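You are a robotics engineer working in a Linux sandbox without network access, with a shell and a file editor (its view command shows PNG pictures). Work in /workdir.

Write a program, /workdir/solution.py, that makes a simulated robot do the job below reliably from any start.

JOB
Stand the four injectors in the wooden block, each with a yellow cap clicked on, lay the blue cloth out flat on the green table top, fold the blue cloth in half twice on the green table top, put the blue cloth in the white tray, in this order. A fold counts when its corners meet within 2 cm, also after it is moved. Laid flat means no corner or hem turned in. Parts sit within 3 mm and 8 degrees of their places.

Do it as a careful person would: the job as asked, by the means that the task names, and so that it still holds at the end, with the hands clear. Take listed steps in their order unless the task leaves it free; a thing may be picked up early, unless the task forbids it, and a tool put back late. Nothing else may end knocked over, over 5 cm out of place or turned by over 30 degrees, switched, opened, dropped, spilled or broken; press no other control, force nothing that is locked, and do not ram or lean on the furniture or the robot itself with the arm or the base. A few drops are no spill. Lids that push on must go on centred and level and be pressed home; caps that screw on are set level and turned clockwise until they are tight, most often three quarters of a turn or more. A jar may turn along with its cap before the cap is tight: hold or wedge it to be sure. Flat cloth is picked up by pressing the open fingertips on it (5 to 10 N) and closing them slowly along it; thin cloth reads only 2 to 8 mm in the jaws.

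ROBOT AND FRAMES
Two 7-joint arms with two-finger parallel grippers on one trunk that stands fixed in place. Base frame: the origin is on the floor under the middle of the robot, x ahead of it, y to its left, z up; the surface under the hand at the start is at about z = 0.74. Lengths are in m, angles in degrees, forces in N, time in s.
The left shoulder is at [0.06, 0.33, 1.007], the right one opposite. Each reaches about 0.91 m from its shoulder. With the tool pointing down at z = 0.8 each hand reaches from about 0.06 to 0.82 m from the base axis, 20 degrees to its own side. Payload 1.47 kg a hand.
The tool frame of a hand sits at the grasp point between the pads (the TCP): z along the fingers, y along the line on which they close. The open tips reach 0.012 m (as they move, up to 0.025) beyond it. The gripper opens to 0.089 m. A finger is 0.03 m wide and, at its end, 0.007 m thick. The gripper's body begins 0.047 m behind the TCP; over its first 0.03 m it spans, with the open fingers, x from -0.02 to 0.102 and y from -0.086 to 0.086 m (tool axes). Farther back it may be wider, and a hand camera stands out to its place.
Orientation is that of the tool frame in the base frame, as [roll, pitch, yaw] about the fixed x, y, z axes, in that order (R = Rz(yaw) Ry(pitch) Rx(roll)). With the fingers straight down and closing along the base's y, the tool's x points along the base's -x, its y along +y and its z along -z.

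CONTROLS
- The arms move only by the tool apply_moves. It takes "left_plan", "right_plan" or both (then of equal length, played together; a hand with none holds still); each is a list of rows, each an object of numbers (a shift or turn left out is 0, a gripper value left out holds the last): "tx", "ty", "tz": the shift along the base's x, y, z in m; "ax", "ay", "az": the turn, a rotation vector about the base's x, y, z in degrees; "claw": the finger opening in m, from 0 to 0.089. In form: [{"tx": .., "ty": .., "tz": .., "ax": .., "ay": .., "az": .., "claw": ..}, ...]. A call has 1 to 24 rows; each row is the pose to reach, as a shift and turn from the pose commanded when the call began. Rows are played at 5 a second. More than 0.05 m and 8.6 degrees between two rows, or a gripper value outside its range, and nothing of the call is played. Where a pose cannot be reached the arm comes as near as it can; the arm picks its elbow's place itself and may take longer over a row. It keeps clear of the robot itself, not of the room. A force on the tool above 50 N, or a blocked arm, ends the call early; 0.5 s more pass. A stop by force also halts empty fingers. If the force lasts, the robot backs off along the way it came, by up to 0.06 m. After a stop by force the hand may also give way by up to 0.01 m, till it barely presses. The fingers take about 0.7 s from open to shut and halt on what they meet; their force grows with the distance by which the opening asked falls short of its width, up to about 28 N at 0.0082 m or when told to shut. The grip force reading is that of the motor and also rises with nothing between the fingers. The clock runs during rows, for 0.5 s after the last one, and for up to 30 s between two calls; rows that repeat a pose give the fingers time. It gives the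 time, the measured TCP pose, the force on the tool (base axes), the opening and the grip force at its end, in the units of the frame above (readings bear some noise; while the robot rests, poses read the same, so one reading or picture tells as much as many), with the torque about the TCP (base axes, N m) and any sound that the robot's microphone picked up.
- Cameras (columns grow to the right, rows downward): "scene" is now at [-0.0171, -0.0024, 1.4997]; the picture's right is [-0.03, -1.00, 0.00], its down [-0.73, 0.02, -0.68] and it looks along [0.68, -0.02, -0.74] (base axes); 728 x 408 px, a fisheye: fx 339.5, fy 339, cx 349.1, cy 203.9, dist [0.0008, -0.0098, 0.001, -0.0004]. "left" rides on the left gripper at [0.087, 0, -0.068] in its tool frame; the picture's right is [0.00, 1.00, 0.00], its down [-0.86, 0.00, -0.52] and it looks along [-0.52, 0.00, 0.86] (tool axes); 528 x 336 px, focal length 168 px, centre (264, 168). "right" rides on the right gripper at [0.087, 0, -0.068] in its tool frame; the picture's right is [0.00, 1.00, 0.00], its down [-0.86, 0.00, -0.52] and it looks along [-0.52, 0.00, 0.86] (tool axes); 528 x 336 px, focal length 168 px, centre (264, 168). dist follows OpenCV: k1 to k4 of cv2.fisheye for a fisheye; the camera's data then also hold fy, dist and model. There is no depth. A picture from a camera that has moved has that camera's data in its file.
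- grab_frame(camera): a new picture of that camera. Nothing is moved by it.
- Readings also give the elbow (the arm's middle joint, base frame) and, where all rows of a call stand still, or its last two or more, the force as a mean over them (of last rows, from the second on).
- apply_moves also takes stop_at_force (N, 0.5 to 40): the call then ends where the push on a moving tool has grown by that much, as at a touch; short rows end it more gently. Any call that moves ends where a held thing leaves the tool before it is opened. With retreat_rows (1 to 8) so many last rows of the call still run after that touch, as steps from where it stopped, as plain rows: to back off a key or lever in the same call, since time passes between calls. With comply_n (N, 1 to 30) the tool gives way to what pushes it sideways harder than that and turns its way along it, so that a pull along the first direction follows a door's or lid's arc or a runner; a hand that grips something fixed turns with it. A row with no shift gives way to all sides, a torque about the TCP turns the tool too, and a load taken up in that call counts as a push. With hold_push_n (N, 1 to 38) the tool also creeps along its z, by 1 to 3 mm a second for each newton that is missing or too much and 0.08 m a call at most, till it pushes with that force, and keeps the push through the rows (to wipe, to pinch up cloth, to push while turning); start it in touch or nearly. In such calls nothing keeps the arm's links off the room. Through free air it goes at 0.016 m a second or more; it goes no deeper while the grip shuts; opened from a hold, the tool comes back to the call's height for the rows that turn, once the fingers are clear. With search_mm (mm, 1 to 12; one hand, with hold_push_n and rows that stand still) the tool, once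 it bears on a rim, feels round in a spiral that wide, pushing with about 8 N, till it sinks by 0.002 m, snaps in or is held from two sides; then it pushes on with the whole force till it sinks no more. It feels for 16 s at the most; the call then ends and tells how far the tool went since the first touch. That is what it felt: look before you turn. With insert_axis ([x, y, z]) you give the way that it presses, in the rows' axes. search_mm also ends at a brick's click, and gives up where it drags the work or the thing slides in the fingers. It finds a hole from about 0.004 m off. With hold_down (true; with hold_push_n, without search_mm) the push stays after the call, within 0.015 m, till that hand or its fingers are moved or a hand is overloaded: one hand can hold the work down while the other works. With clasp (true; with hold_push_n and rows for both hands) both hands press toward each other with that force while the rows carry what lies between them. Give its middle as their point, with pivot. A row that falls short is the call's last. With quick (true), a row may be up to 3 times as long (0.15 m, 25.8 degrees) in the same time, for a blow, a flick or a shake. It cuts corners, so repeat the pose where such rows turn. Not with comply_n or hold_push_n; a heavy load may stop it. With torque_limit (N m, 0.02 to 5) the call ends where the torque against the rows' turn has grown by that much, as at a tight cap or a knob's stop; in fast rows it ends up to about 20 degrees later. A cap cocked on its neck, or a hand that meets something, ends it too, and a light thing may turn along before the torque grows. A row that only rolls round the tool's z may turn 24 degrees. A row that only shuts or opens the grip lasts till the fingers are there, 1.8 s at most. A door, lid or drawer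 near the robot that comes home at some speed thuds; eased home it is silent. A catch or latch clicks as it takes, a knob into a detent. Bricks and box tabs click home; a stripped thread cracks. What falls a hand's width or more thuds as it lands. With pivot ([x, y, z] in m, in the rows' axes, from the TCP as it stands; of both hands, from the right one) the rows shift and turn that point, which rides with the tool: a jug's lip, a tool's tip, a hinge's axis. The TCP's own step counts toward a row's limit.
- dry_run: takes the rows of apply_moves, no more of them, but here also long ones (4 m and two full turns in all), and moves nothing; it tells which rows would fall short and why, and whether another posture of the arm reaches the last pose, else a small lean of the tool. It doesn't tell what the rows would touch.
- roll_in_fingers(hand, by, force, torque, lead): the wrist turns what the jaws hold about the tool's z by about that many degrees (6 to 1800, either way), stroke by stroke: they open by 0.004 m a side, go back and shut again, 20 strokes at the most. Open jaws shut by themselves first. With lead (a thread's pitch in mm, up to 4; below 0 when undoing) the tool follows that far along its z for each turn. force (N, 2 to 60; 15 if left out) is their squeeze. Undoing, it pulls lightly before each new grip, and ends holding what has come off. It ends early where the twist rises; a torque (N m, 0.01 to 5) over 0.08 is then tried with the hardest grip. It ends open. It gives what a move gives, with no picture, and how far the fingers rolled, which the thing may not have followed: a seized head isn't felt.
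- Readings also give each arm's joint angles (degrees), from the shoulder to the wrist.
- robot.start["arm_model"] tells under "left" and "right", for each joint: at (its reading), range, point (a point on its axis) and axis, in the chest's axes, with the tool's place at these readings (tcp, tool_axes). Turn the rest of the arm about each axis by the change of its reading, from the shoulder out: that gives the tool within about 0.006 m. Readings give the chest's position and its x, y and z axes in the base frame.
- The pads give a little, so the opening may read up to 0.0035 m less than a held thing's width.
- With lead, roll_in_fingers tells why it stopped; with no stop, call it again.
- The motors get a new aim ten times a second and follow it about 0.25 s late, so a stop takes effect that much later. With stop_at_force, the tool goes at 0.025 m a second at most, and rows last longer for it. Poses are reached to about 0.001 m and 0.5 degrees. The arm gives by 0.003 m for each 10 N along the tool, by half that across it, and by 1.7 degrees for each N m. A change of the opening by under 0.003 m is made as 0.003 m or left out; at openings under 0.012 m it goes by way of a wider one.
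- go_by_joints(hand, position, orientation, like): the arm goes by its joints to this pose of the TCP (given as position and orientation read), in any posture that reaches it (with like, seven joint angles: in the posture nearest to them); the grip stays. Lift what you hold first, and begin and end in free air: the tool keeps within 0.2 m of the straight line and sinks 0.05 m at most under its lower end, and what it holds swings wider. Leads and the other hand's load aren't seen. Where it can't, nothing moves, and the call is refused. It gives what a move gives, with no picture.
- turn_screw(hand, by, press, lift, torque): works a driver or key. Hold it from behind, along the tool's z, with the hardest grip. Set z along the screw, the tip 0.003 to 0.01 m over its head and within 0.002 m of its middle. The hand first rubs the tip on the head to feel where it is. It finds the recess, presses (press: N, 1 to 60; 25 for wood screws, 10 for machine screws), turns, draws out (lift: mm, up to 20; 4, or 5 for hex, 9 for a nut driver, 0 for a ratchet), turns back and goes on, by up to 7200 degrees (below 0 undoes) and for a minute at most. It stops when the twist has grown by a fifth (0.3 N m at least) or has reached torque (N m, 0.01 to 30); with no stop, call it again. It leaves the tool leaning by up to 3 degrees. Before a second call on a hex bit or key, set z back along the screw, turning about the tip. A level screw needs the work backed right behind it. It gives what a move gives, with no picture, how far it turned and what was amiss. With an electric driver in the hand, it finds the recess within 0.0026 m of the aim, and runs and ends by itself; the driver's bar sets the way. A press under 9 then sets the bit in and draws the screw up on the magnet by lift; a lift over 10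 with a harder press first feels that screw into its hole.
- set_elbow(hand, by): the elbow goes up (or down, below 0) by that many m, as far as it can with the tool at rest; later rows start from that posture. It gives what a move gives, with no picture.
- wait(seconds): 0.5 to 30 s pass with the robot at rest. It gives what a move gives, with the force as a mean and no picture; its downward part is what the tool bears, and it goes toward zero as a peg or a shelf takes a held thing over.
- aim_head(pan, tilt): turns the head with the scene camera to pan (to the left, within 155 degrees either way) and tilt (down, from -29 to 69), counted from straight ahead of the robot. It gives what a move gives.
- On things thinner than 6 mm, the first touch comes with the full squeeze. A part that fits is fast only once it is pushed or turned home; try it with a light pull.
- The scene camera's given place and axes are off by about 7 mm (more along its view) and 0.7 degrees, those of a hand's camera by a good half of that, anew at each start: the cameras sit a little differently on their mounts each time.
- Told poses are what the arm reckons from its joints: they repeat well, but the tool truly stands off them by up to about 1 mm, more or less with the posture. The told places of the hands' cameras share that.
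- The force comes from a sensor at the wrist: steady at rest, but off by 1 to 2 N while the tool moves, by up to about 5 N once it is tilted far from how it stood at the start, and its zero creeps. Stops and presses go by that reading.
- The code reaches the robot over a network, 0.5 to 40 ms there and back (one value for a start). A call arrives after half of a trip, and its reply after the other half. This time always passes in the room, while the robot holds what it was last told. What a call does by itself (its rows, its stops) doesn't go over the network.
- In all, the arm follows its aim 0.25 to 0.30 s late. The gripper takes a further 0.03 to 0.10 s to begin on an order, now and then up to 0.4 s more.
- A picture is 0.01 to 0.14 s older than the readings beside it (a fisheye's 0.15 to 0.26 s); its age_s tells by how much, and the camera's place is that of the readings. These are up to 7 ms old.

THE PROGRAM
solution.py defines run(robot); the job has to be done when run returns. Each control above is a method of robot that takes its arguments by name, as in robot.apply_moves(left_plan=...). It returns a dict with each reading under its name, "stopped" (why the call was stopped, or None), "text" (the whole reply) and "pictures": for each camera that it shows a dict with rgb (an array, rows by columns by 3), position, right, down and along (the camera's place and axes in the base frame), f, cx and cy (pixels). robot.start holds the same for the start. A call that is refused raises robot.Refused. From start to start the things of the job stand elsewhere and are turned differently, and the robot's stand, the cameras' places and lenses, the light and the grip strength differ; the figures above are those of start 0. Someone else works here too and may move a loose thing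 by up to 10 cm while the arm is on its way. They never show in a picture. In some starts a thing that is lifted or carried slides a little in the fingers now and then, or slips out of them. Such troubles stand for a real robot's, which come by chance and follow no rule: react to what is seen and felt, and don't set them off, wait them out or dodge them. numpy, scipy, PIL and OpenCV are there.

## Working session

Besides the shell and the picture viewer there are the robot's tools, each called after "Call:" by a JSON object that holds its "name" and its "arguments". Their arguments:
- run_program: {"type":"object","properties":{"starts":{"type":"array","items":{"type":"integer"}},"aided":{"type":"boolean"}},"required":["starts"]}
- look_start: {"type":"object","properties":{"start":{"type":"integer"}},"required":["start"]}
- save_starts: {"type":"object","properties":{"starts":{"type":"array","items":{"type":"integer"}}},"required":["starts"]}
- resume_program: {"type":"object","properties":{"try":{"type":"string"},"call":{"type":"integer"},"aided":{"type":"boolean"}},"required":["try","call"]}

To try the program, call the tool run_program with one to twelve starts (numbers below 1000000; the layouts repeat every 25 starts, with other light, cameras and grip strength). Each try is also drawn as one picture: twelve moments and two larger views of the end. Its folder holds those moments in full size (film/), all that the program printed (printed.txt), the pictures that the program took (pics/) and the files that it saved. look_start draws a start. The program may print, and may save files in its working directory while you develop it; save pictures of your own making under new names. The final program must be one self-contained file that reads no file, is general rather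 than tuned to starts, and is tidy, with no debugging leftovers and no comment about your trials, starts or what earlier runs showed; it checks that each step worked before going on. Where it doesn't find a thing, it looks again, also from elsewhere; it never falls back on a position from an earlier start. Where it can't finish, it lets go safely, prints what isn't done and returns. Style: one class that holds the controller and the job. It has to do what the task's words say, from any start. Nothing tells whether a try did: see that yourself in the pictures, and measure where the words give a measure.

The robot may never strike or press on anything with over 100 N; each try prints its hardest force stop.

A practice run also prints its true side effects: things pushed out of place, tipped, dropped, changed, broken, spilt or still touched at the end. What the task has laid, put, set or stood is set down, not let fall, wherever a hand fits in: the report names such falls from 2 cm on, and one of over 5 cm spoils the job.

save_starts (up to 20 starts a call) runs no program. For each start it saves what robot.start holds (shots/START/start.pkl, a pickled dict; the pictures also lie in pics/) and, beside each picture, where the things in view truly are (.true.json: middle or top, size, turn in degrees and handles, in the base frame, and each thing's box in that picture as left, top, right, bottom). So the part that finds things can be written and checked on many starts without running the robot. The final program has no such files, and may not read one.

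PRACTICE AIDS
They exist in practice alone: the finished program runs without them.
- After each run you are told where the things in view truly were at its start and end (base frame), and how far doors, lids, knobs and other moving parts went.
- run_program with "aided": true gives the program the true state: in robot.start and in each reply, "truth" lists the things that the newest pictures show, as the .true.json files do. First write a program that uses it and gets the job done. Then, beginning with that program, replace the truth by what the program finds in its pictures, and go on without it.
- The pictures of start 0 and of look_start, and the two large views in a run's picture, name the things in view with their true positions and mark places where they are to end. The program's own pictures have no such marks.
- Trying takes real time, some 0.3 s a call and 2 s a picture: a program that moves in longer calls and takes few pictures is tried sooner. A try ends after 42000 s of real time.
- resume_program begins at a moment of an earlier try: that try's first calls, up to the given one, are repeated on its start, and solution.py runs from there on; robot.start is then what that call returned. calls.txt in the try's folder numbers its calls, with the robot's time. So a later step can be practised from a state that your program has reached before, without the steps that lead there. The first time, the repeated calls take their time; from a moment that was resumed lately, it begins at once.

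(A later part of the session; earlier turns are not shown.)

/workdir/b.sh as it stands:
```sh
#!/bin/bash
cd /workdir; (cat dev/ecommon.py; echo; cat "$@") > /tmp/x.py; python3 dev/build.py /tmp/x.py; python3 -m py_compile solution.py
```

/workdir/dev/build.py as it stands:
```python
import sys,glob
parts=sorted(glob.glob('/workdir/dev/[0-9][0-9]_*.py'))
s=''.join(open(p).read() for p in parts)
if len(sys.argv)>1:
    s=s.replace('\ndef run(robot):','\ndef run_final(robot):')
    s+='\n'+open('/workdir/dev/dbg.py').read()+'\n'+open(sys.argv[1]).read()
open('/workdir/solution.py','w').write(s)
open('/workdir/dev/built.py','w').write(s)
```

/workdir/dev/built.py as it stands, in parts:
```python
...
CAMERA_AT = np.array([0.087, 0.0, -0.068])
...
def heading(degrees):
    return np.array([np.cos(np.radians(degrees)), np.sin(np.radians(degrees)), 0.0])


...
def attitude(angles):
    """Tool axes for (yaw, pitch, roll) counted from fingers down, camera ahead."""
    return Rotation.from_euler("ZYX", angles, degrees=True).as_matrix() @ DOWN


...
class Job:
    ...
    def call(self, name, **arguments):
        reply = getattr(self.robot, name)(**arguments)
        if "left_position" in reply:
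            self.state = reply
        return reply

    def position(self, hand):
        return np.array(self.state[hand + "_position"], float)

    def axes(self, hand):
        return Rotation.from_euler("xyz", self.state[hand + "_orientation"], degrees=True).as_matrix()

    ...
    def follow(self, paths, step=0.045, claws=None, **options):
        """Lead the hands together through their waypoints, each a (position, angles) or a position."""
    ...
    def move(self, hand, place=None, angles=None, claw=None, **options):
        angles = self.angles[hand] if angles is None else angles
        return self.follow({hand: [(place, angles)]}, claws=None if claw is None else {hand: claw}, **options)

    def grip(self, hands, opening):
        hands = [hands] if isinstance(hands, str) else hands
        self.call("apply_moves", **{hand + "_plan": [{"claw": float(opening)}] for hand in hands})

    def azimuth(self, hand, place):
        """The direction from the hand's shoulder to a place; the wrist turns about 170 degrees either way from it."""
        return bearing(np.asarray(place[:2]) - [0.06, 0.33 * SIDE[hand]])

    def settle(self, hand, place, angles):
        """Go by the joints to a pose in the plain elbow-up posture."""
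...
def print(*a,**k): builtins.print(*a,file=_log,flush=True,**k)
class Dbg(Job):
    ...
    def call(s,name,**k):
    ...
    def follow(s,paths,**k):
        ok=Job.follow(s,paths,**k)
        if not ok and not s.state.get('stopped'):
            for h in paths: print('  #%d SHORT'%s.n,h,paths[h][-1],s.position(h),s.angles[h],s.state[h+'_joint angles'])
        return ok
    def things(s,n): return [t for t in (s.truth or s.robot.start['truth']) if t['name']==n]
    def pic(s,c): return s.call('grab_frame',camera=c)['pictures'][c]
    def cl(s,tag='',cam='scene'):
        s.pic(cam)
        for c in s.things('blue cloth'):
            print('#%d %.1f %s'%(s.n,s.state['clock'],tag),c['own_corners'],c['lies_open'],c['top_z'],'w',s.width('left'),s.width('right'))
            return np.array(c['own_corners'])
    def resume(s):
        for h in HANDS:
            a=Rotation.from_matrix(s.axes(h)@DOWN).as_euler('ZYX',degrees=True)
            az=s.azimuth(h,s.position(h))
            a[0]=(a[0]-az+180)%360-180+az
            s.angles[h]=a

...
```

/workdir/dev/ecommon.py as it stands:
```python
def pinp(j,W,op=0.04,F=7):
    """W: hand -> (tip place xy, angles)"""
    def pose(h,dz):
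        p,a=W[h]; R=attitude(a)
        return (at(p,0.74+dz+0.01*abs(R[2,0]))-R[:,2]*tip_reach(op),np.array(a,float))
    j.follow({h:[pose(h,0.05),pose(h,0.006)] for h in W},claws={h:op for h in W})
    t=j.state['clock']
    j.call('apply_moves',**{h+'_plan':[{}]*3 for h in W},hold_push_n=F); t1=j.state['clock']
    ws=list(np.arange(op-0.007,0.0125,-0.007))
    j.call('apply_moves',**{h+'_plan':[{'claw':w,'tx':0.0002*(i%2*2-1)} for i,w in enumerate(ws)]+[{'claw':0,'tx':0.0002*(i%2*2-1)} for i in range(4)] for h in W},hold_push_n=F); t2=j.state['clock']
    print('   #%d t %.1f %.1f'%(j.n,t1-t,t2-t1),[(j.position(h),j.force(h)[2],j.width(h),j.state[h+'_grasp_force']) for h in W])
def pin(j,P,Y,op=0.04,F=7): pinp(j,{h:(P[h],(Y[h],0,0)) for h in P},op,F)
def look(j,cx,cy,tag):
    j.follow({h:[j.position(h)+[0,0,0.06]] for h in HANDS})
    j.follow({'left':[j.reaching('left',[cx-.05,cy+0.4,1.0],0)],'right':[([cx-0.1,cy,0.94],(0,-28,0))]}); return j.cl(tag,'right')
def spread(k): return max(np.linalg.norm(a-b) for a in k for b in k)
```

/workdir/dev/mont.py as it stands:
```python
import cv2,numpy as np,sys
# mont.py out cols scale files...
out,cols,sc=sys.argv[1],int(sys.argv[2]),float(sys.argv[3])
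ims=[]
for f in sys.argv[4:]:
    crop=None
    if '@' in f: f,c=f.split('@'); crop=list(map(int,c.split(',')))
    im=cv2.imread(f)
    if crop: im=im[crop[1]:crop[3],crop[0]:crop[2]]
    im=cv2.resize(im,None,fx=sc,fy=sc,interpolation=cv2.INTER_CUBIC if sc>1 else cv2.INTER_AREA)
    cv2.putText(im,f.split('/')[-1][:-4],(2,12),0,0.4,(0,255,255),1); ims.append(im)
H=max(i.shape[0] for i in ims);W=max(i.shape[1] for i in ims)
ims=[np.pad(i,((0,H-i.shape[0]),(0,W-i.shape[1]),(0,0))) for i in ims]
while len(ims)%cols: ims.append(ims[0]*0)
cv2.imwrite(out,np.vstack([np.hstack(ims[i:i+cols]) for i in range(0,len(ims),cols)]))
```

View /workdir/pics/m.png

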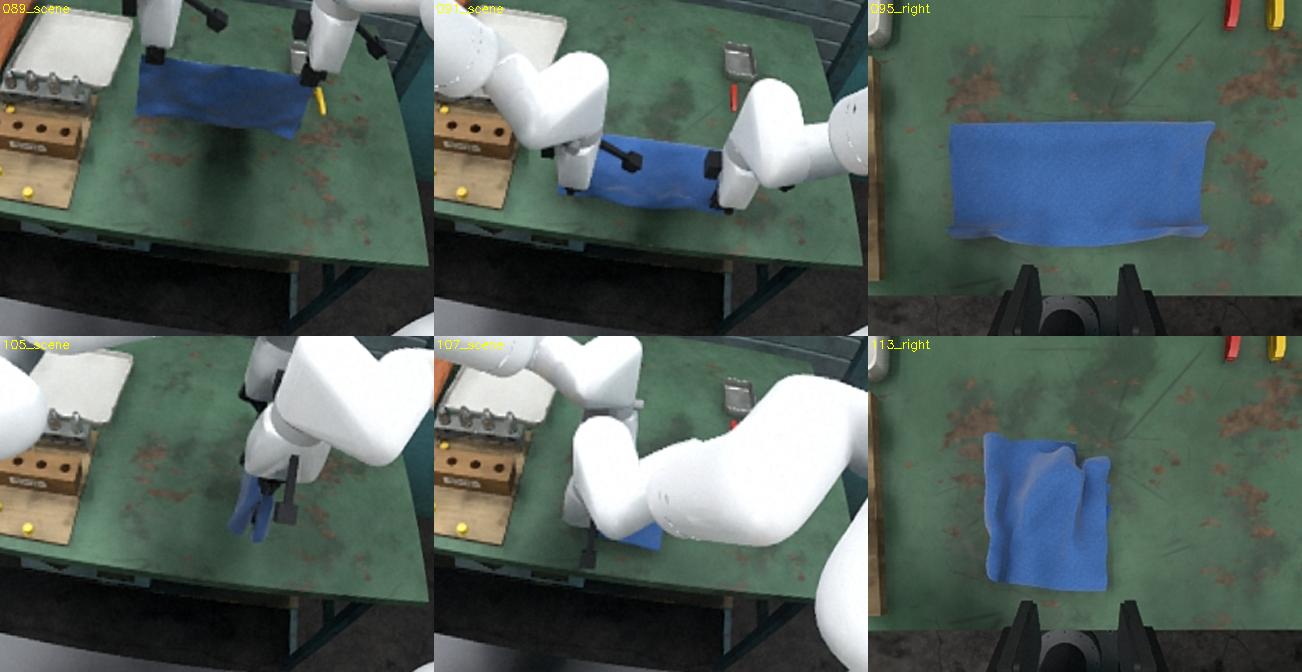

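```bash
cd /workdir && grep -n grab runs/017_start5/calls.txt | tail -5; cat >> dev/ecommon.py <<'EOF'
def tipat(p,a): 
    a=np.array(a,float); return (np.array(p,float)-attitude(a)[:,2]*0.025,a)
EOF
cat > dev/e8.py <<'EOF'
def run(robot):
    j=Dbg(robot); j.resume(); t0=time.time()
    cx,cy=0.50,-0.075
    k=j.cl('start','right')
    x1=k[:,0].mean(); x0=x1-0.15; y=k[:,1].mean()
    h='right'
    pinp(j,{h:([x1-0.06,y],(0,0,0))},0.085)
    P=j.position(h)
    j.follow({h:[P+[0,0,0.08],P+[0,0,0.185]]},step=0.03); j.cl('hang2'); j.pic(h)
    j.follow({h:[tipat([0.58,y,0.91],(-90,0,0))]},step=0.03); j.cl('hang2')
    j.follow({h:[tipat([0.555,y,0.875],(-90,0,10)),tipat([0.50,y,0.81],(-90,0,30)),tipat([0.455,y,0.755],(-90,0,45))]},step=0.025); j.cl('laid2')
    j.grip(h,0.02); j.move(h,j.position(h)+[-0.04,0,0.03],step=0.02)
    k=look(j,cx,cy,'fold2'); print(spread(k))
    print(time.time()-t0)
EOF
./b.sh dev/e8.py
cat > v.sh <<'EOF'
#!/bin/bash
# v.sh run n : log + montage of last n pics
cd /workdir; cat runs/$1/log.txt | sed 's/np.float64//g; s/array//g' | cut -c1-230; python3 dev/mont.py pics/m.png ${3:-3} ${4:-1.3} $(ls runs/$1/pics/*.png | tail -$2 | sed 's/\(right\|left\).png$/&@110,0,420,240/; s/scene.png$/&@260,100,570,340/')
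EOF
chmod +x v.sh
```

```text
69:69 130.6 s grab_frame
73:73 135.8 s grab_frame
81:81 154.3 s grab_frame
83:83 157.1 s grab_frame
88:88 166.1 s grab_frame
```

Call:
{"name": "resume_program", "arguments": {"try": "017_start5", "call": 73, "aided": true}}

```text
start 5: the program ran to its end; ended at 158 s after 16 calls; force stops 0; side effects: none; picture: runs/018_start5/film.png
truly, at the start (base frame, m): tested injector middle [0.57, 0.344, 0.802], turned -90.0 degrees; tested injector middle [0.57, 0.298, 0.802], turned -90.0 degrees; tested injector middle [0.57, 0.252, 0.802], turned -90.0 degrees; tested injector middle [0.57, 0.206, 0.802], turned -90.0 degrees; yellow dust cap middle [0.357, 0.352, 0.759], turned 44.0 degrees; yellow dust cap middle [0.392, 0.323, 0.759], turned -179.0 degrees; yellow dust cap middle [0.358, 0.251, 0.759], turned -65.0 degrees; yellow dust cap middle [0.534, 0.341, 0.759], turned -178.0 degrees; blue cloth middle [0.465, -0.365, 0.757], its own corners [[0.594, -0.367, 0.741], [0.509, -0.435, 0.741], [0.407, -0.371, 0.741], [0.472, -0.238, 0.741]], 30% lying open; green table top top [0.67, 0.09, 0.74], turned -90.0 degrees; cloth tray top [0.754, 0.264, 0.744], turned -95.0 degrees; carrying block middle [0.472, 0.275, 0.777], turned -90.0 degrees; injector board middle [0.48, 0.275, 0.77], turned -90.0 degrees
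truly, at the end (base frame, m): tested injector middle [0.569, 0.344, 0.802], turned -90.0 degrees; tested injector middle [0.569, 0.298, 0.802], turned -90.0 degrees; tested injector middle [0.569, 0.252, 0.802], turned -90.0 degrees; tested injector middle [0.567, 0.206, 0.802], turned -88.0 degrees; yellow dust cap middle [0.356, 0.353, 0.759], turned 44.0 degrees; yellow dust cap middle [0.391, 0.324, 0.759], turned -179.0 degrees; yellow dust cap middle [0.356, 0.252, 0.759], turned -65.0 degrees; yellow dust cap middle [0.533, 0.341, 0.759], turned -179.0 degrees; blue cloth middle [0.51, -0.049, 0.757], its own corners [[0.497, -0.147, 0.741], [0.5, -0.071, 0.741], [0.553, -0.041, 0.741], [0.555, -0.113, 0.741]], 27% lying open; green table top top [0.67, 0.09, 0.74], turned -90.0 degrees; cloth tray top [0.754, 0.264, 0.744], turned -95.0 degrees; carrying block middle [0.471, 0.275, 0.777], turned -90.0 degrees; injector board middle [0.478, 0.275, 0.77], turned -90.0 degrees; orange t-shirt middle [0.463, 0.555, 0.783], its own corners (two of the hem, then the upper outer ends) [[0.344, 0.555, 0.749], [0.502, 0.571, 0.745], [0.364, 0.44, 0.756], [0.385, 0.636, 0.749]], the middle of its top edge [0.591, 0.484, 0.746], 14% lying open; laundry tray middle [0.47, 0.547, 0.762], turned -90.0 degrees; red peg middle [0.686, -0.255, 0.746], turned -4.0 degrees
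```

```bash
cd /workdir && ./v.sh 018_start5 6
```

```text
#1 135.8 start [[0.541, -0.233, 0.744], [0.525, -0.224, 0.741], [0.521, 0.092, 0.741], [0.53, 0.082, 0.741]] 0.46 0.769 w 0.0395 0.0395
   #4 t 1.7 3.5 [(([ 0.4715, -0.0699,  0.7664]), (7.1), 0.012, 26.0)]
#6 145.4 hang2 [[0.549, -0.098, 0.793], [0.473, -0.147, 0.741], [0.481, -0.01, 0.741], [0.519, -0.064, 0.803]] 0.15 0.953 w 0.0395 0.0116
#9 148.4 hang2 [[0.557, -0.149, 0.782], [0.498, -0.075, 0.741], [0.557, -0.045, 0.741], [0.592, -0.117, 0.79]] 0.14 0.942 w 0.0395 0.0112
#11 151.9 laid2 [[0.503, -0.141, 0.741], [0.5, -0.071, 0.741], [0.554, -0.041, 0.741], [0.557, -0.113, 0.741]] 0.25 0.796 w 0.0395 0.0025
#16 158.4 fold2 [[0.497, -0.147, 0.741], [0.5, -0.071, 0.741], [0.553, -0.041, 0.741], [0.555, -0.113, 0.741]] 0.27 0.795 w 0.0395 0.0203
0.11988327656516568
65.48392987251282
```

View /workdir/pics/m.png

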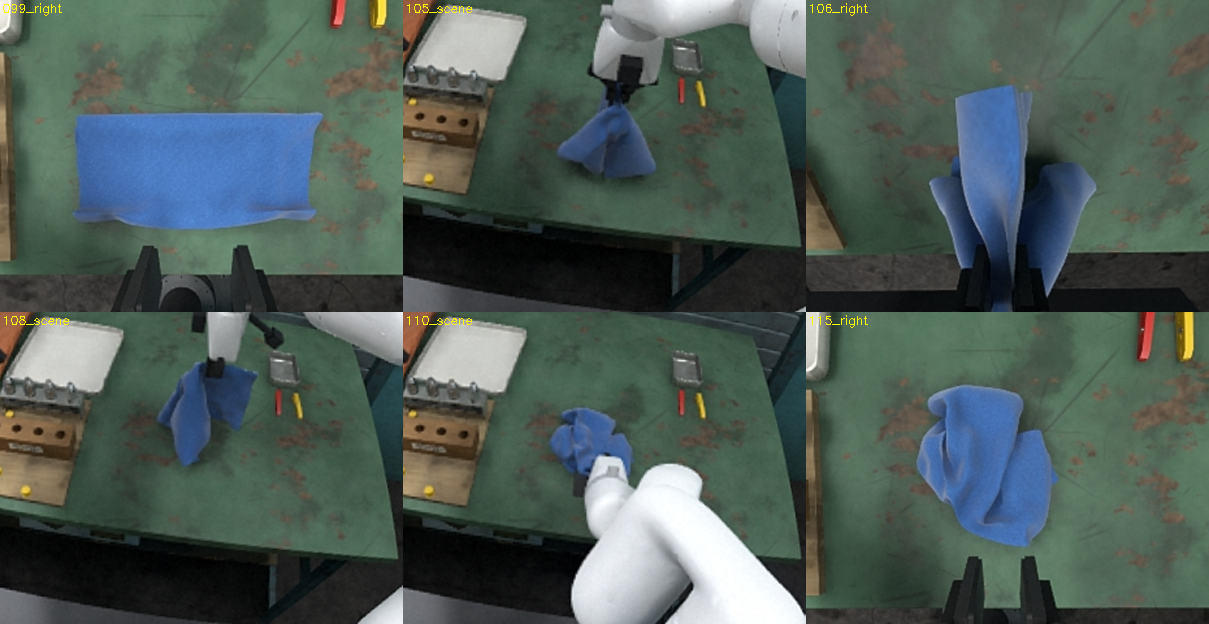

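```bash
cd /workdir && sed -i 's/y=k\[:,1\].mean()/y=(k[0,1]+k[3,1])\/2-0.001/; s/pinp(j,{h:(\[x1-0.06,y\],(0,0,0))},0.085)/pinp(j,{h:([x1-0.05,y],(0,0,0))},0.07)/' dev/e8.py && ./b.sh dev/e8.py
```

```text
(no output)
```

Call:
{"name": "resume_program", "arguments": {"try": "017_start5", "call": 73, "aided": true}}

```text
start 5: the program ran to its end; ended at 158 s after 16 calls; force stops 0; side effects: none; picture: runs/019_start5/film.png
truly, at the start (base frame, m): tested injector middle [0.57, 0.344, 0.802], turned -90.0 degrees; tested injector middle [0.57, 0.298, 0.802], turned -90.0 degrees; tested injector middle [0.57, 0.252, 0.802], turned -90.0 degrees; tested injector middle [0.57, 0.206, 0.802], turned -90.0 degrees; yellow dust cap middle [0.357, 0.352, 0.759], turned 44.0 degrees; yellow dust cap middle [0.392, 0.323, 0.759], turned -179.0 degrees; yellow dust cap middle [0.358, 0.251, 0.759], turned -65.0 degrees; yellow dust cap middle [0.534, 0.341, 0.759], turned -178.0 degrees; blue cloth middle [0.465, -0.365, 0.757], its own corners [[0.594, -0.367, 0.741], [0.509, -0.435, 0.741], [0.407, -0.371, 0.741], [0.472, -0.238, 0.741]], 30% lying open; green table top top [0.67, 0.09, 0.74], turned -90.0 degrees; cloth tray top [0.754, 0.264, 0.744], turned -95.0 degrees; carrying block middle [0.472, 0.275, 0.777], turned -90.0 degrees; injector board middle [0.48, 0.275, 0.77], turned -90.0 degrees
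truly, at the end (base frame, m): tested injector middle [0.569, 0.344, 0.802], turned -90.0 degrees; tested injector middle [0.569, 0.298, 0.802], turned -90.0 degrees; tested injector middle [0.569, 0.252, 0.802], turned -90.0 degrees; tested injector middle [0.567, 0.206, 0.802], turned -88.0 degrees; yellow dust cap middle [0.356, 0.353, 0.759], turned 44.0 degrees; yellow dust cap middle [0.391, 0.324, 0.759], turned -179.0 degrees; yellow dust cap middle [0.356, 0.252, 0.759], turned -65.0 degrees; yellow dust cap middle [0.533, 0.341, 0.759], turned -179.0 degrees; blue cloth middle [0.499, -0.07, 0.754], its own corners [[0.528, -0.162, 0.741], [0.542, -0.12, 0.753], [0.529, -0.135, 0.743], [0.574, -0.133, 0.741]], 24% lying open; green table top top [0.67, 0.09, 0.74], turned -90.0 degrees; cloth tray top [0.754, 0.264, 0.744], turned -95.0 degrees; carrying block middle [0.471, 0.275, 0.777], turned -90.0 degrees; injector board middle [0.478, 0.275, 0.77], turned -90.0 degrees; orange t-shirt middle [0.463, 0.555, 0.783], its own corners (two of the hem, then the upper outer ends) [[0.344, 0.555, 0.749], [0.502, 0.571, 0.745], [0.364, 0.44, 0.756], [0.385, 0.636, 0.749]], the middle of its top edge [0.591, 0.484, 0.746], 14% lying open; laundry tray middle [0.47, 0.547, 0.762], turned -90.0 degrees; red peg middle [0.686, -0.255, 0.746], turned -4.0 degrees
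```

```bash
cd /workdir && ./v.sh 019_start5 6
```

```text
#1 135.8 start [[0.541, -0.233, 0.744], [0.525, -0.224, 0.741], [0.521, 0.092, 0.741], [0.53, 0.082, 0.741]] 0.46 0.769 w 0.0395 0.0395
   #4 t 1.1 3.8 [(([ 0.4807, -0.0749,  0.7662]), (6.7), 0.0032, 27.2)]
#6 145.8 hang2 [[0.559, -0.101, 0.801], [0.525, -0.077, 0.799], [0.551, -0.091, 0.793], [0.543, -0.063, 0.804]] 0.1 0.952 w 0.0395 0.0032
#9 148.8 hang2 [[0.554, -0.156, 0.789], [0.58, -0.124, 0.787], [0.566, -0.15, 0.78], [0.592, -0.142, 0.791]] 0.1 0.94 w 0.0395 0.0032
#11 151.8 laid2 [[0.528, -0.162, 0.741], [0.541, -0.12, 0.754], [0.528, -0.134, 0.742], [0.573, -0.133, 0.741]] 0.24 0.781 w 0.0395 0.0032
#16 158.2 fold2 [[0.528, -0.162, 0.741], [0.542, -0.12, 0.753], [0.529, -0.135, 0.743], [0.574, -0.133, 0.741]] 0.24 0.782 w 0.0395 0.0203
0.05437830449729003
79.3185305595398
```

View /workdir/pics/m.png

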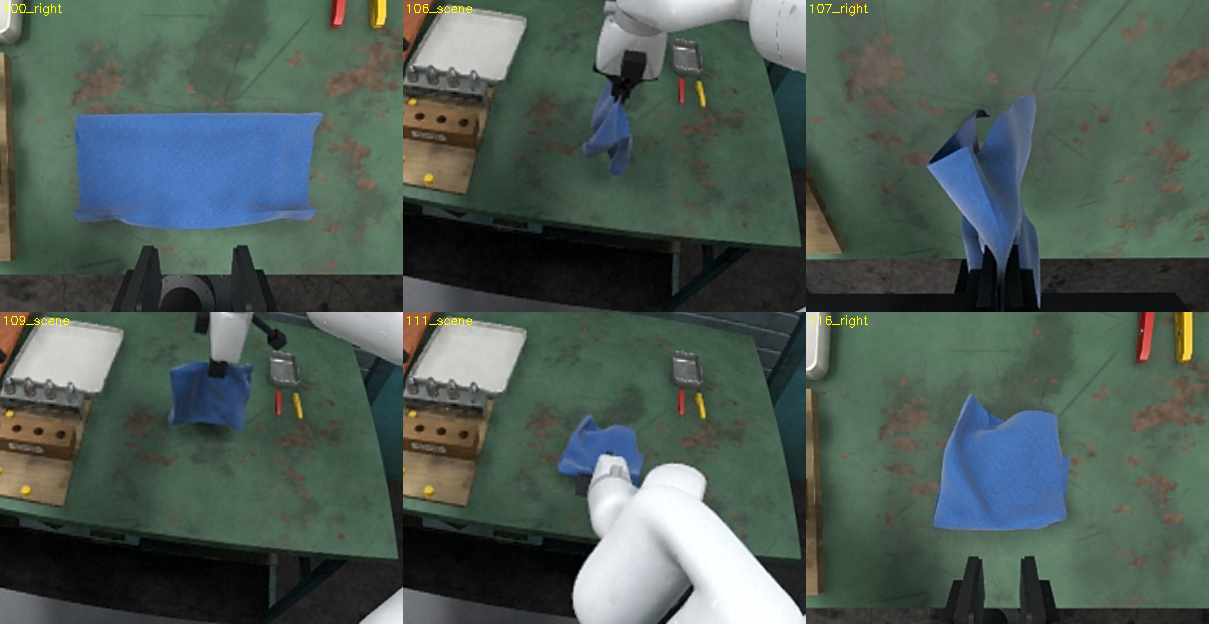

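```bash
cd /workdir && grep -n grab runs/019_start5/calls.txt | tail -5; cat > dev/e9.py <<'EOF'
def run(robot):
    j=Dbg(robot); j.resume(); t0=time.time()
    cx,cy=0.50,-0.075; h='right'; y=-0.06
    j.follow({h:[tipat([0.66,y,0.90],(-90,0,55))]},step=0.03); j.cl('tilt'); j.pic(h)
    j.follow({h:[tipat([0.62,y,0.85],(-90,0,55)),tipat([0.55,y,0.815],(-90,0,55))]},step=0.03); j.cl('mid')
    j.follow({h:[tipat([0.47,y,0.775],(-90,0,55)),tipat([0.42,y,0.755],(-90,0,55))]},step=0.03); j.cl('laid2')
    j.grip(h,0.02); j.move(h,j.position(h)+[-0.04,0,0.03],step=0.02)
    k=look(j,cx,cy,'fold2'); print(spread(k))
    print(time.time()-t0)
EOF
./b.sh dev/e9.py
```

```text
79:79 145.8 s grab_frame
80:80 145.9 s grab_frame
82:82 148.8 s grab_frame
84:84 151.8 s grab_frame
89:89 158.2 s grab_frame
```

Call:
{"name": "resume_program", "arguments": {"try": "019_start5", "call": 82, "aided": true}}

```text
start 5: the program ran to its end; ended at 162 s after 12 calls; force stops 0; side effects: none; picture: runs/020_start5/film.png
truly, at the start (base frame, m): tested injector middle [0.57, 0.344, 0.802], turned -90.0 degrees; tested injector middle [0.57, 0.298, 0.802], turned -90.0 degrees; tested injector middle [0.57, 0.252, 0.802], turned -90.0 degrees; tested injector middle [0.57, 0.206, 0.802], turned -90.0 degrees; yellow dust cap middle [0.357, 0.352, 0.759], turned 44.0 degrees; yellow dust cap middle [0.392, 0.323, 0.759], turned -179.0 degrees; yellow dust cap middle [0.358, 0.251, 0.759], turned -65.0 degrees; yellow dust cap middle [0.534, 0.341, 0.759], turned -178.0 degrees; blue cloth middle [0.465, -0.365, 0.757], its own corners [[0.594, -0.367, 0.741], [0.509, -0.435, 0.741], [0.407, -0.371, 0.741], [0.472, -0.238, 0.741]], 30% lying open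; green table top top [0.67, 0.09, 0.74], turned -90.0 degrees; cloth tray top [0.754, 0.264, 0.744], turned -95.0 degrees; carrying block middle [0.472, 0.275, 0.777], turned -90.0 degrees; injector board middle [0.48, 0.275, 0.77], turned -90.0 degrees
truly, at the end (base frame, m): tested injector middle [0.569, 0.344, 0.802], turned -90.0 degrees; tested injector middle [0.569, 0.298, 0.802], turned -90.0 degrees; tested injector middle [0.569, 0.252, 0.802], turned -90.0 degrees; tested injector middle [0.567, 0.206, 0.802], turned -88.0 degrees; yellow dust cap middle [0.356, 0.353, 0.759], turned 44.0 degrees; yellow dust cap middle [0.391, 0.324, 0.759], turned -179.0 degrees; yellow dust cap middle [0.356, 0.252, 0.759], turned -65.0 degrees; yellow dust cap middle [0.533, 0.341, 0.759], turned -179.0 degrees; blue cloth middle [0.475, -0.055, 0.746], its own corners [[0.536, -0.14, 0.741], [0.541, -0.108, 0.749], [0.553, -0.13, 0.741], [0.538, -0.135, 0.742]], 29% lying open; green table top top [0.67, 0.09, 0.74], turned -90.0 degrees; cloth tray top [0.754, 0.264, 0.744], turned -95.0 degrees; carrying block middle [0.471, 0.275, 0.777], turned -90.0 degrees; injector board middle [0.478, 0.275, 0.77], turned -90.0 degrees; orange t-shirt middle [0.463, 0.555, 0.783], its own corners (two of the hem, then the upper outer ends) [[0.344, 0.555, 0.749], [0.502, 0.571, 0.745], [0.364, 0.44, 0.756], [0.385, 0.636, 0.749]], the middle of its top edge [0.591, 0.484, 0.746], 14% lying open; laundry tray middle [0.47, 0.547, 0.762], turned -90.0 degrees; red peg middle [0.686, -0.255, 0.746], turned -4.0 degrees
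```

```bash
cd /workdir && ./v.sh 020_start5 5
```

```text
#2 151.8 tilt [[0.645, -0.135, 0.774], [0.671, -0.108, 0.777], [0.66, -0.135, 0.773], [0.685, -0.111, 0.783]] 0.11 0.919 w 0.0395 0.0032
#5 154.3 mid [[0.584, -0.108, 0.741], [0.626, -0.11, 0.744], [0.637, -0.133, 0.741], [0.644, -0.118, 0.742]] 0.22 0.833 w 0.0395 0.0032
#7 155.9 laid2 [[0.535, -0.14, 0.741], [0.54, -0.108, 0.749], [0.551, -0.131, 0.741], [0.537, -0.135, 0.742]] 0.28 0.776 w 0.0395 0.0032
#12 162.5 fold2 [[0.536, -0.14, 0.741], [0.541, -0.108, 0.749], [0.553, -0.13, 0.741], [0.538, -0.135, 0.742]] 0.29 0.776 w 0.0395 0.0203
0.033361654635224565
47.48738217353821
```

View /workdir/pics/m.png

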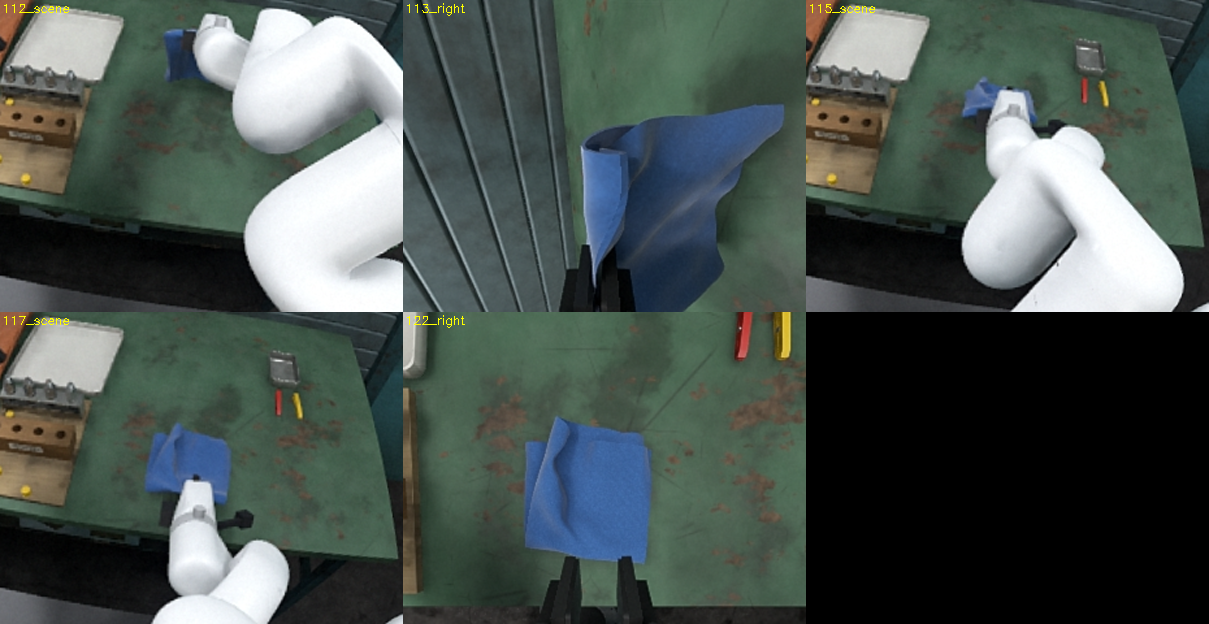

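```bash
cd /workdir
python3 dev/mont.py pics/m.png 4 0.62 $(for i in 1 2 3 4 6 8 9 12; do echo shots/$i/pics/000_right.png shots/$i/pics/000_left.png; done); cat shots/1/pics/000_right.json; cat shots/1/pics/000_scene.json; python3 -c "
import pickle
for i in range(15):
    s=pickle.load(open('shots/%d/start.pkl'%i,'rb')); print(i,s['left_position'],s['right_position'],s['head pan, tilt'],s['chest position'],s['pictures']['left']['f'],s['pictures']['right']['f'],s['pictures']['scene']['f'])
print(s.keys(), s['pictures']['scene'].keys())"
```

```text
{"position": [0.3447, -0.1673, 1.0788], "right": [-0.0011, 1.0, -0.0007], "down": [0.8557, 0.0013, 0.5175], "along": [0.5175, -0.0, -0.8557], "f": 167.5, "cx": 264.0, "cy": 168.0, "age_s": 0.034}{"position": [-0.0293, 0.0044, 1.4845], "right": [0.0605, -0.9982, 0.0], "down": [-0.8499, -0.0516, -0.5244], "along": [0.5235, 0.0318, -0.8515], "f": 339.5, "cx": 349.1, "cy": 203.9, "fy": 339.0, "dist": [0.0008, -0.0098, 0.001, -0.0004], "model": "fisheye", "age_s": 0.182}0 [0.4589, 0.4783, 1.0239] [0.4629, -0.0012, 1.0907] [-1.6, 47.3] [-0.0, 0.0002, 1.0069] 167.5 167.5 339.5
1 [0.4653, 0.2627, 1.0252] [0.431, -0.1678, 1.0103] [3.4, 58.4] [-0.0001, -0.0001, 1.007] 167.5 167.5 339.5
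2 [0.2979, 0.652, 1.0086] [0.3814, -0.0878, 1.1017] [1.4, 58.7] [0.0001, -0.0, 1.007] 167.5 167.5 339.5
3 [0.3956, 0.2403, 1.0611] [0.4501, -0.1073, 1.0244] [1.9, 57.5] [0.0001, -0.0001, 1.007] 167.5 167.5 339.5
4 [0.392, 0.2457, 1.117] [0.4494, -0.1108, 1.0509] [10.4, 51.5] [-0.0002, -0.0002, 1.0069] 167.5 167.5 339.5
5 [0.422, 0.1904, 1.0809] [0.3759, -0.1103, 1.0828] [9.4, 54.2] [0.0001, 0.0, 1.0068] 167.5 167.5 339.5
6 [0.3877, 0.2522, 1.1177] [0.3812, -0.0896, 1.0684] [13.4, 59.2] [-0.0, 0.0001, 1.0069] 167.5 167.5 339.5
7 [0.4359, 0.2661, 1.0386] [0.3801, -0.0928, 1.1134] [5.1, 51.7] [-0.0, -0.0001, 1.0069] 167.5 167.5 339.5
8 [0.3156, 0.6385, 1.0599] [0.4348, -0.1574, 1.0085] [-5.0, 41.8] [-0.0, -0.0001, 1.007] 167.5 167.5 339.5
9 [0.42, 0.1938, 1.0395] [0.4288, -0.1744, 1.0697] [-7.2, 64.3] [-0.0001, -0.0001, 1.0071] 167.5 167.5 339.5
10 [0.3805, 0.2638, 1.0636] [0.5228, -0.0888, 1.0075] [17.9, 44.2] [-0.0002, -0.0001, 1.0069] 167.5 167.5 339.5
11 [0.4449, 0.6743, 1.0406] [0.4169, -0.2016, 1.0256] [-2.4, 41.7] [0.0, 0.0001, 1.007] 167.5 167.5 339.5
12 [0.3982, 0.2358, 1.1054] [0.4518, -0.1029, 1.0088] [20.6, 61.3] [0.0002, -0.0001, 1.007] 167.5 167.5 339.5
13 [0.3563, 0.6003, 1.1116] [0.4072, -0.2206, 1.1026] [-4.2, 59.0] [0.0001, 0.0, 1.0072] 167.5 167.5 339.5
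14 [0.3646, 0.1439, 1.0802] [0.3622, -0.1488, 1.0988] [7.9, 60.8] [-0.0001, 0.0, 1.007] 167.5 167.5 339.5
dict_keys(['stopped', 'text', 'clock', 'left_position', 'left_orientation', 'left_force', 'left_torque', 'left_gripper_width', 'left_grasp_force', 'left_joint angles', 'left_elbow', 'right_position', 'right_orientation', 'right_force', 'right_torque', 'right_gripper_width', 'right_grasp_force', 'right_joint angles', 'right_elbow', 'chest position', 'chest axes', 'head pan, tilt', 'pictures', 'arm_model']) dict_keys(['position', 'right', 'down', 'along', 'f', 'cx', 'cy', 'fy', 'dist', 'model', 'age_s', 'rgb'])
```

View /workdir/pics/m.png

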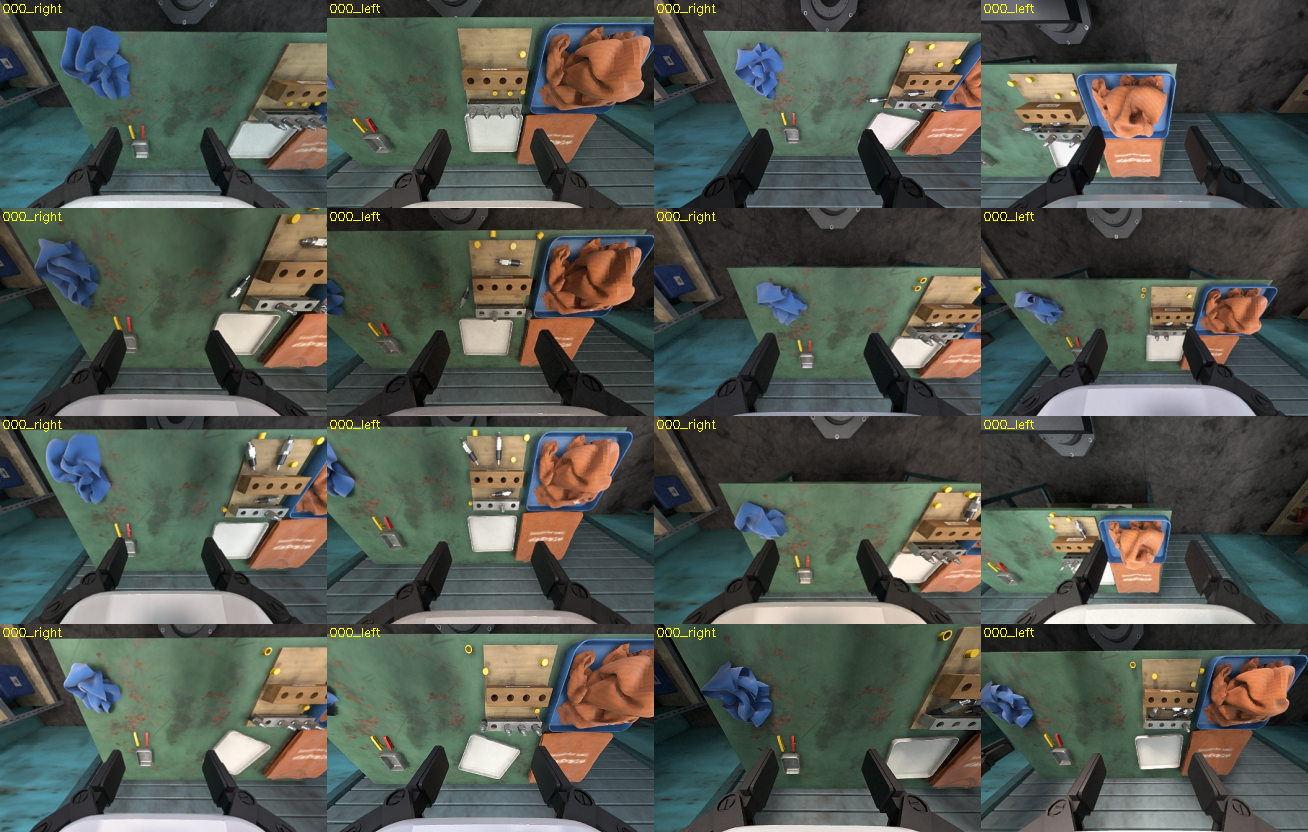

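```bash
cd /workdir && cat > dev/e10.py <<'EOF'
def campose(cam,yaw,pitch):
    a=np.array([yaw,pitch,0.]); return (np.array(cam)-attitude(a)@CAMERA_AT,a)
def run(robot):
    j=Dbg(robot); t0=time.time(); D={}
    bd=np.array(j.things('injector board')[0]['centre']); bx,by=bd[:2]
    def shot(h,tag):
        j.call('wait',seconds=0.5); p=j.pic(h); D[tag]=dict(p,hand=h,tcp=j.position(h),axes=j.axes(h),truth=j.truth)
    j.settle('left',[0.42,0.36,1.08],(0,-25,0)); j.settle('right',[0.42,-0.2,1.08],(0,-25,0))
    shot('left','survey_left'); shot('right','survey_right')
    F=np.array([bx+0.02,by-0.36,0.74])
    for h in ('right','left'):
        az=j.azimuth(h,F)
        for i,(dy,pitch,ht) in enumerate(((-80,-20,0.22),(0,-40,0.22),(0,0,0.18),(80,-20,0.22))):
            a=(az+dy,pitch,0); view=attitude(a)@[-0.52,0,0.86]
            cam=F-view*ht/-view[2]-heading(az+dy)*0.03
            j.follow({h:[campose(cam,az+dy,pitch)]}); shot(h,'cal_%s%d'%(h,i))
        if h=='right': j.follow({h:[([0.42,-0.42,1.05],(0,0,0))]})
    j.move('left',j.position('left')+[0,0,0.06])
    for i,(dx,dy) in enumerate(((-0.07,-0.08),(-0.07,0.06),(0.04,0.06),(0.04,0),(0.04,-0.08))):
        j.follow({'left':[campose([bx+dx,by+dy,1.01],0,-25)]}); shot('left','top%d'%i)
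    j.follow({'left':[campose([bx+0.04,by-0.22,0.98],-90,0)]}); shot('left','side')
    j.follow({'left':[campose([bx-0.06,by,1.01],0,-45)]}); shot('left','front')
    pickle.dump(D,open('data.pkl','wb')); print(time.time()-t0)
EOF
./b.sh dev/e10.py
```

```text
(no output)
```

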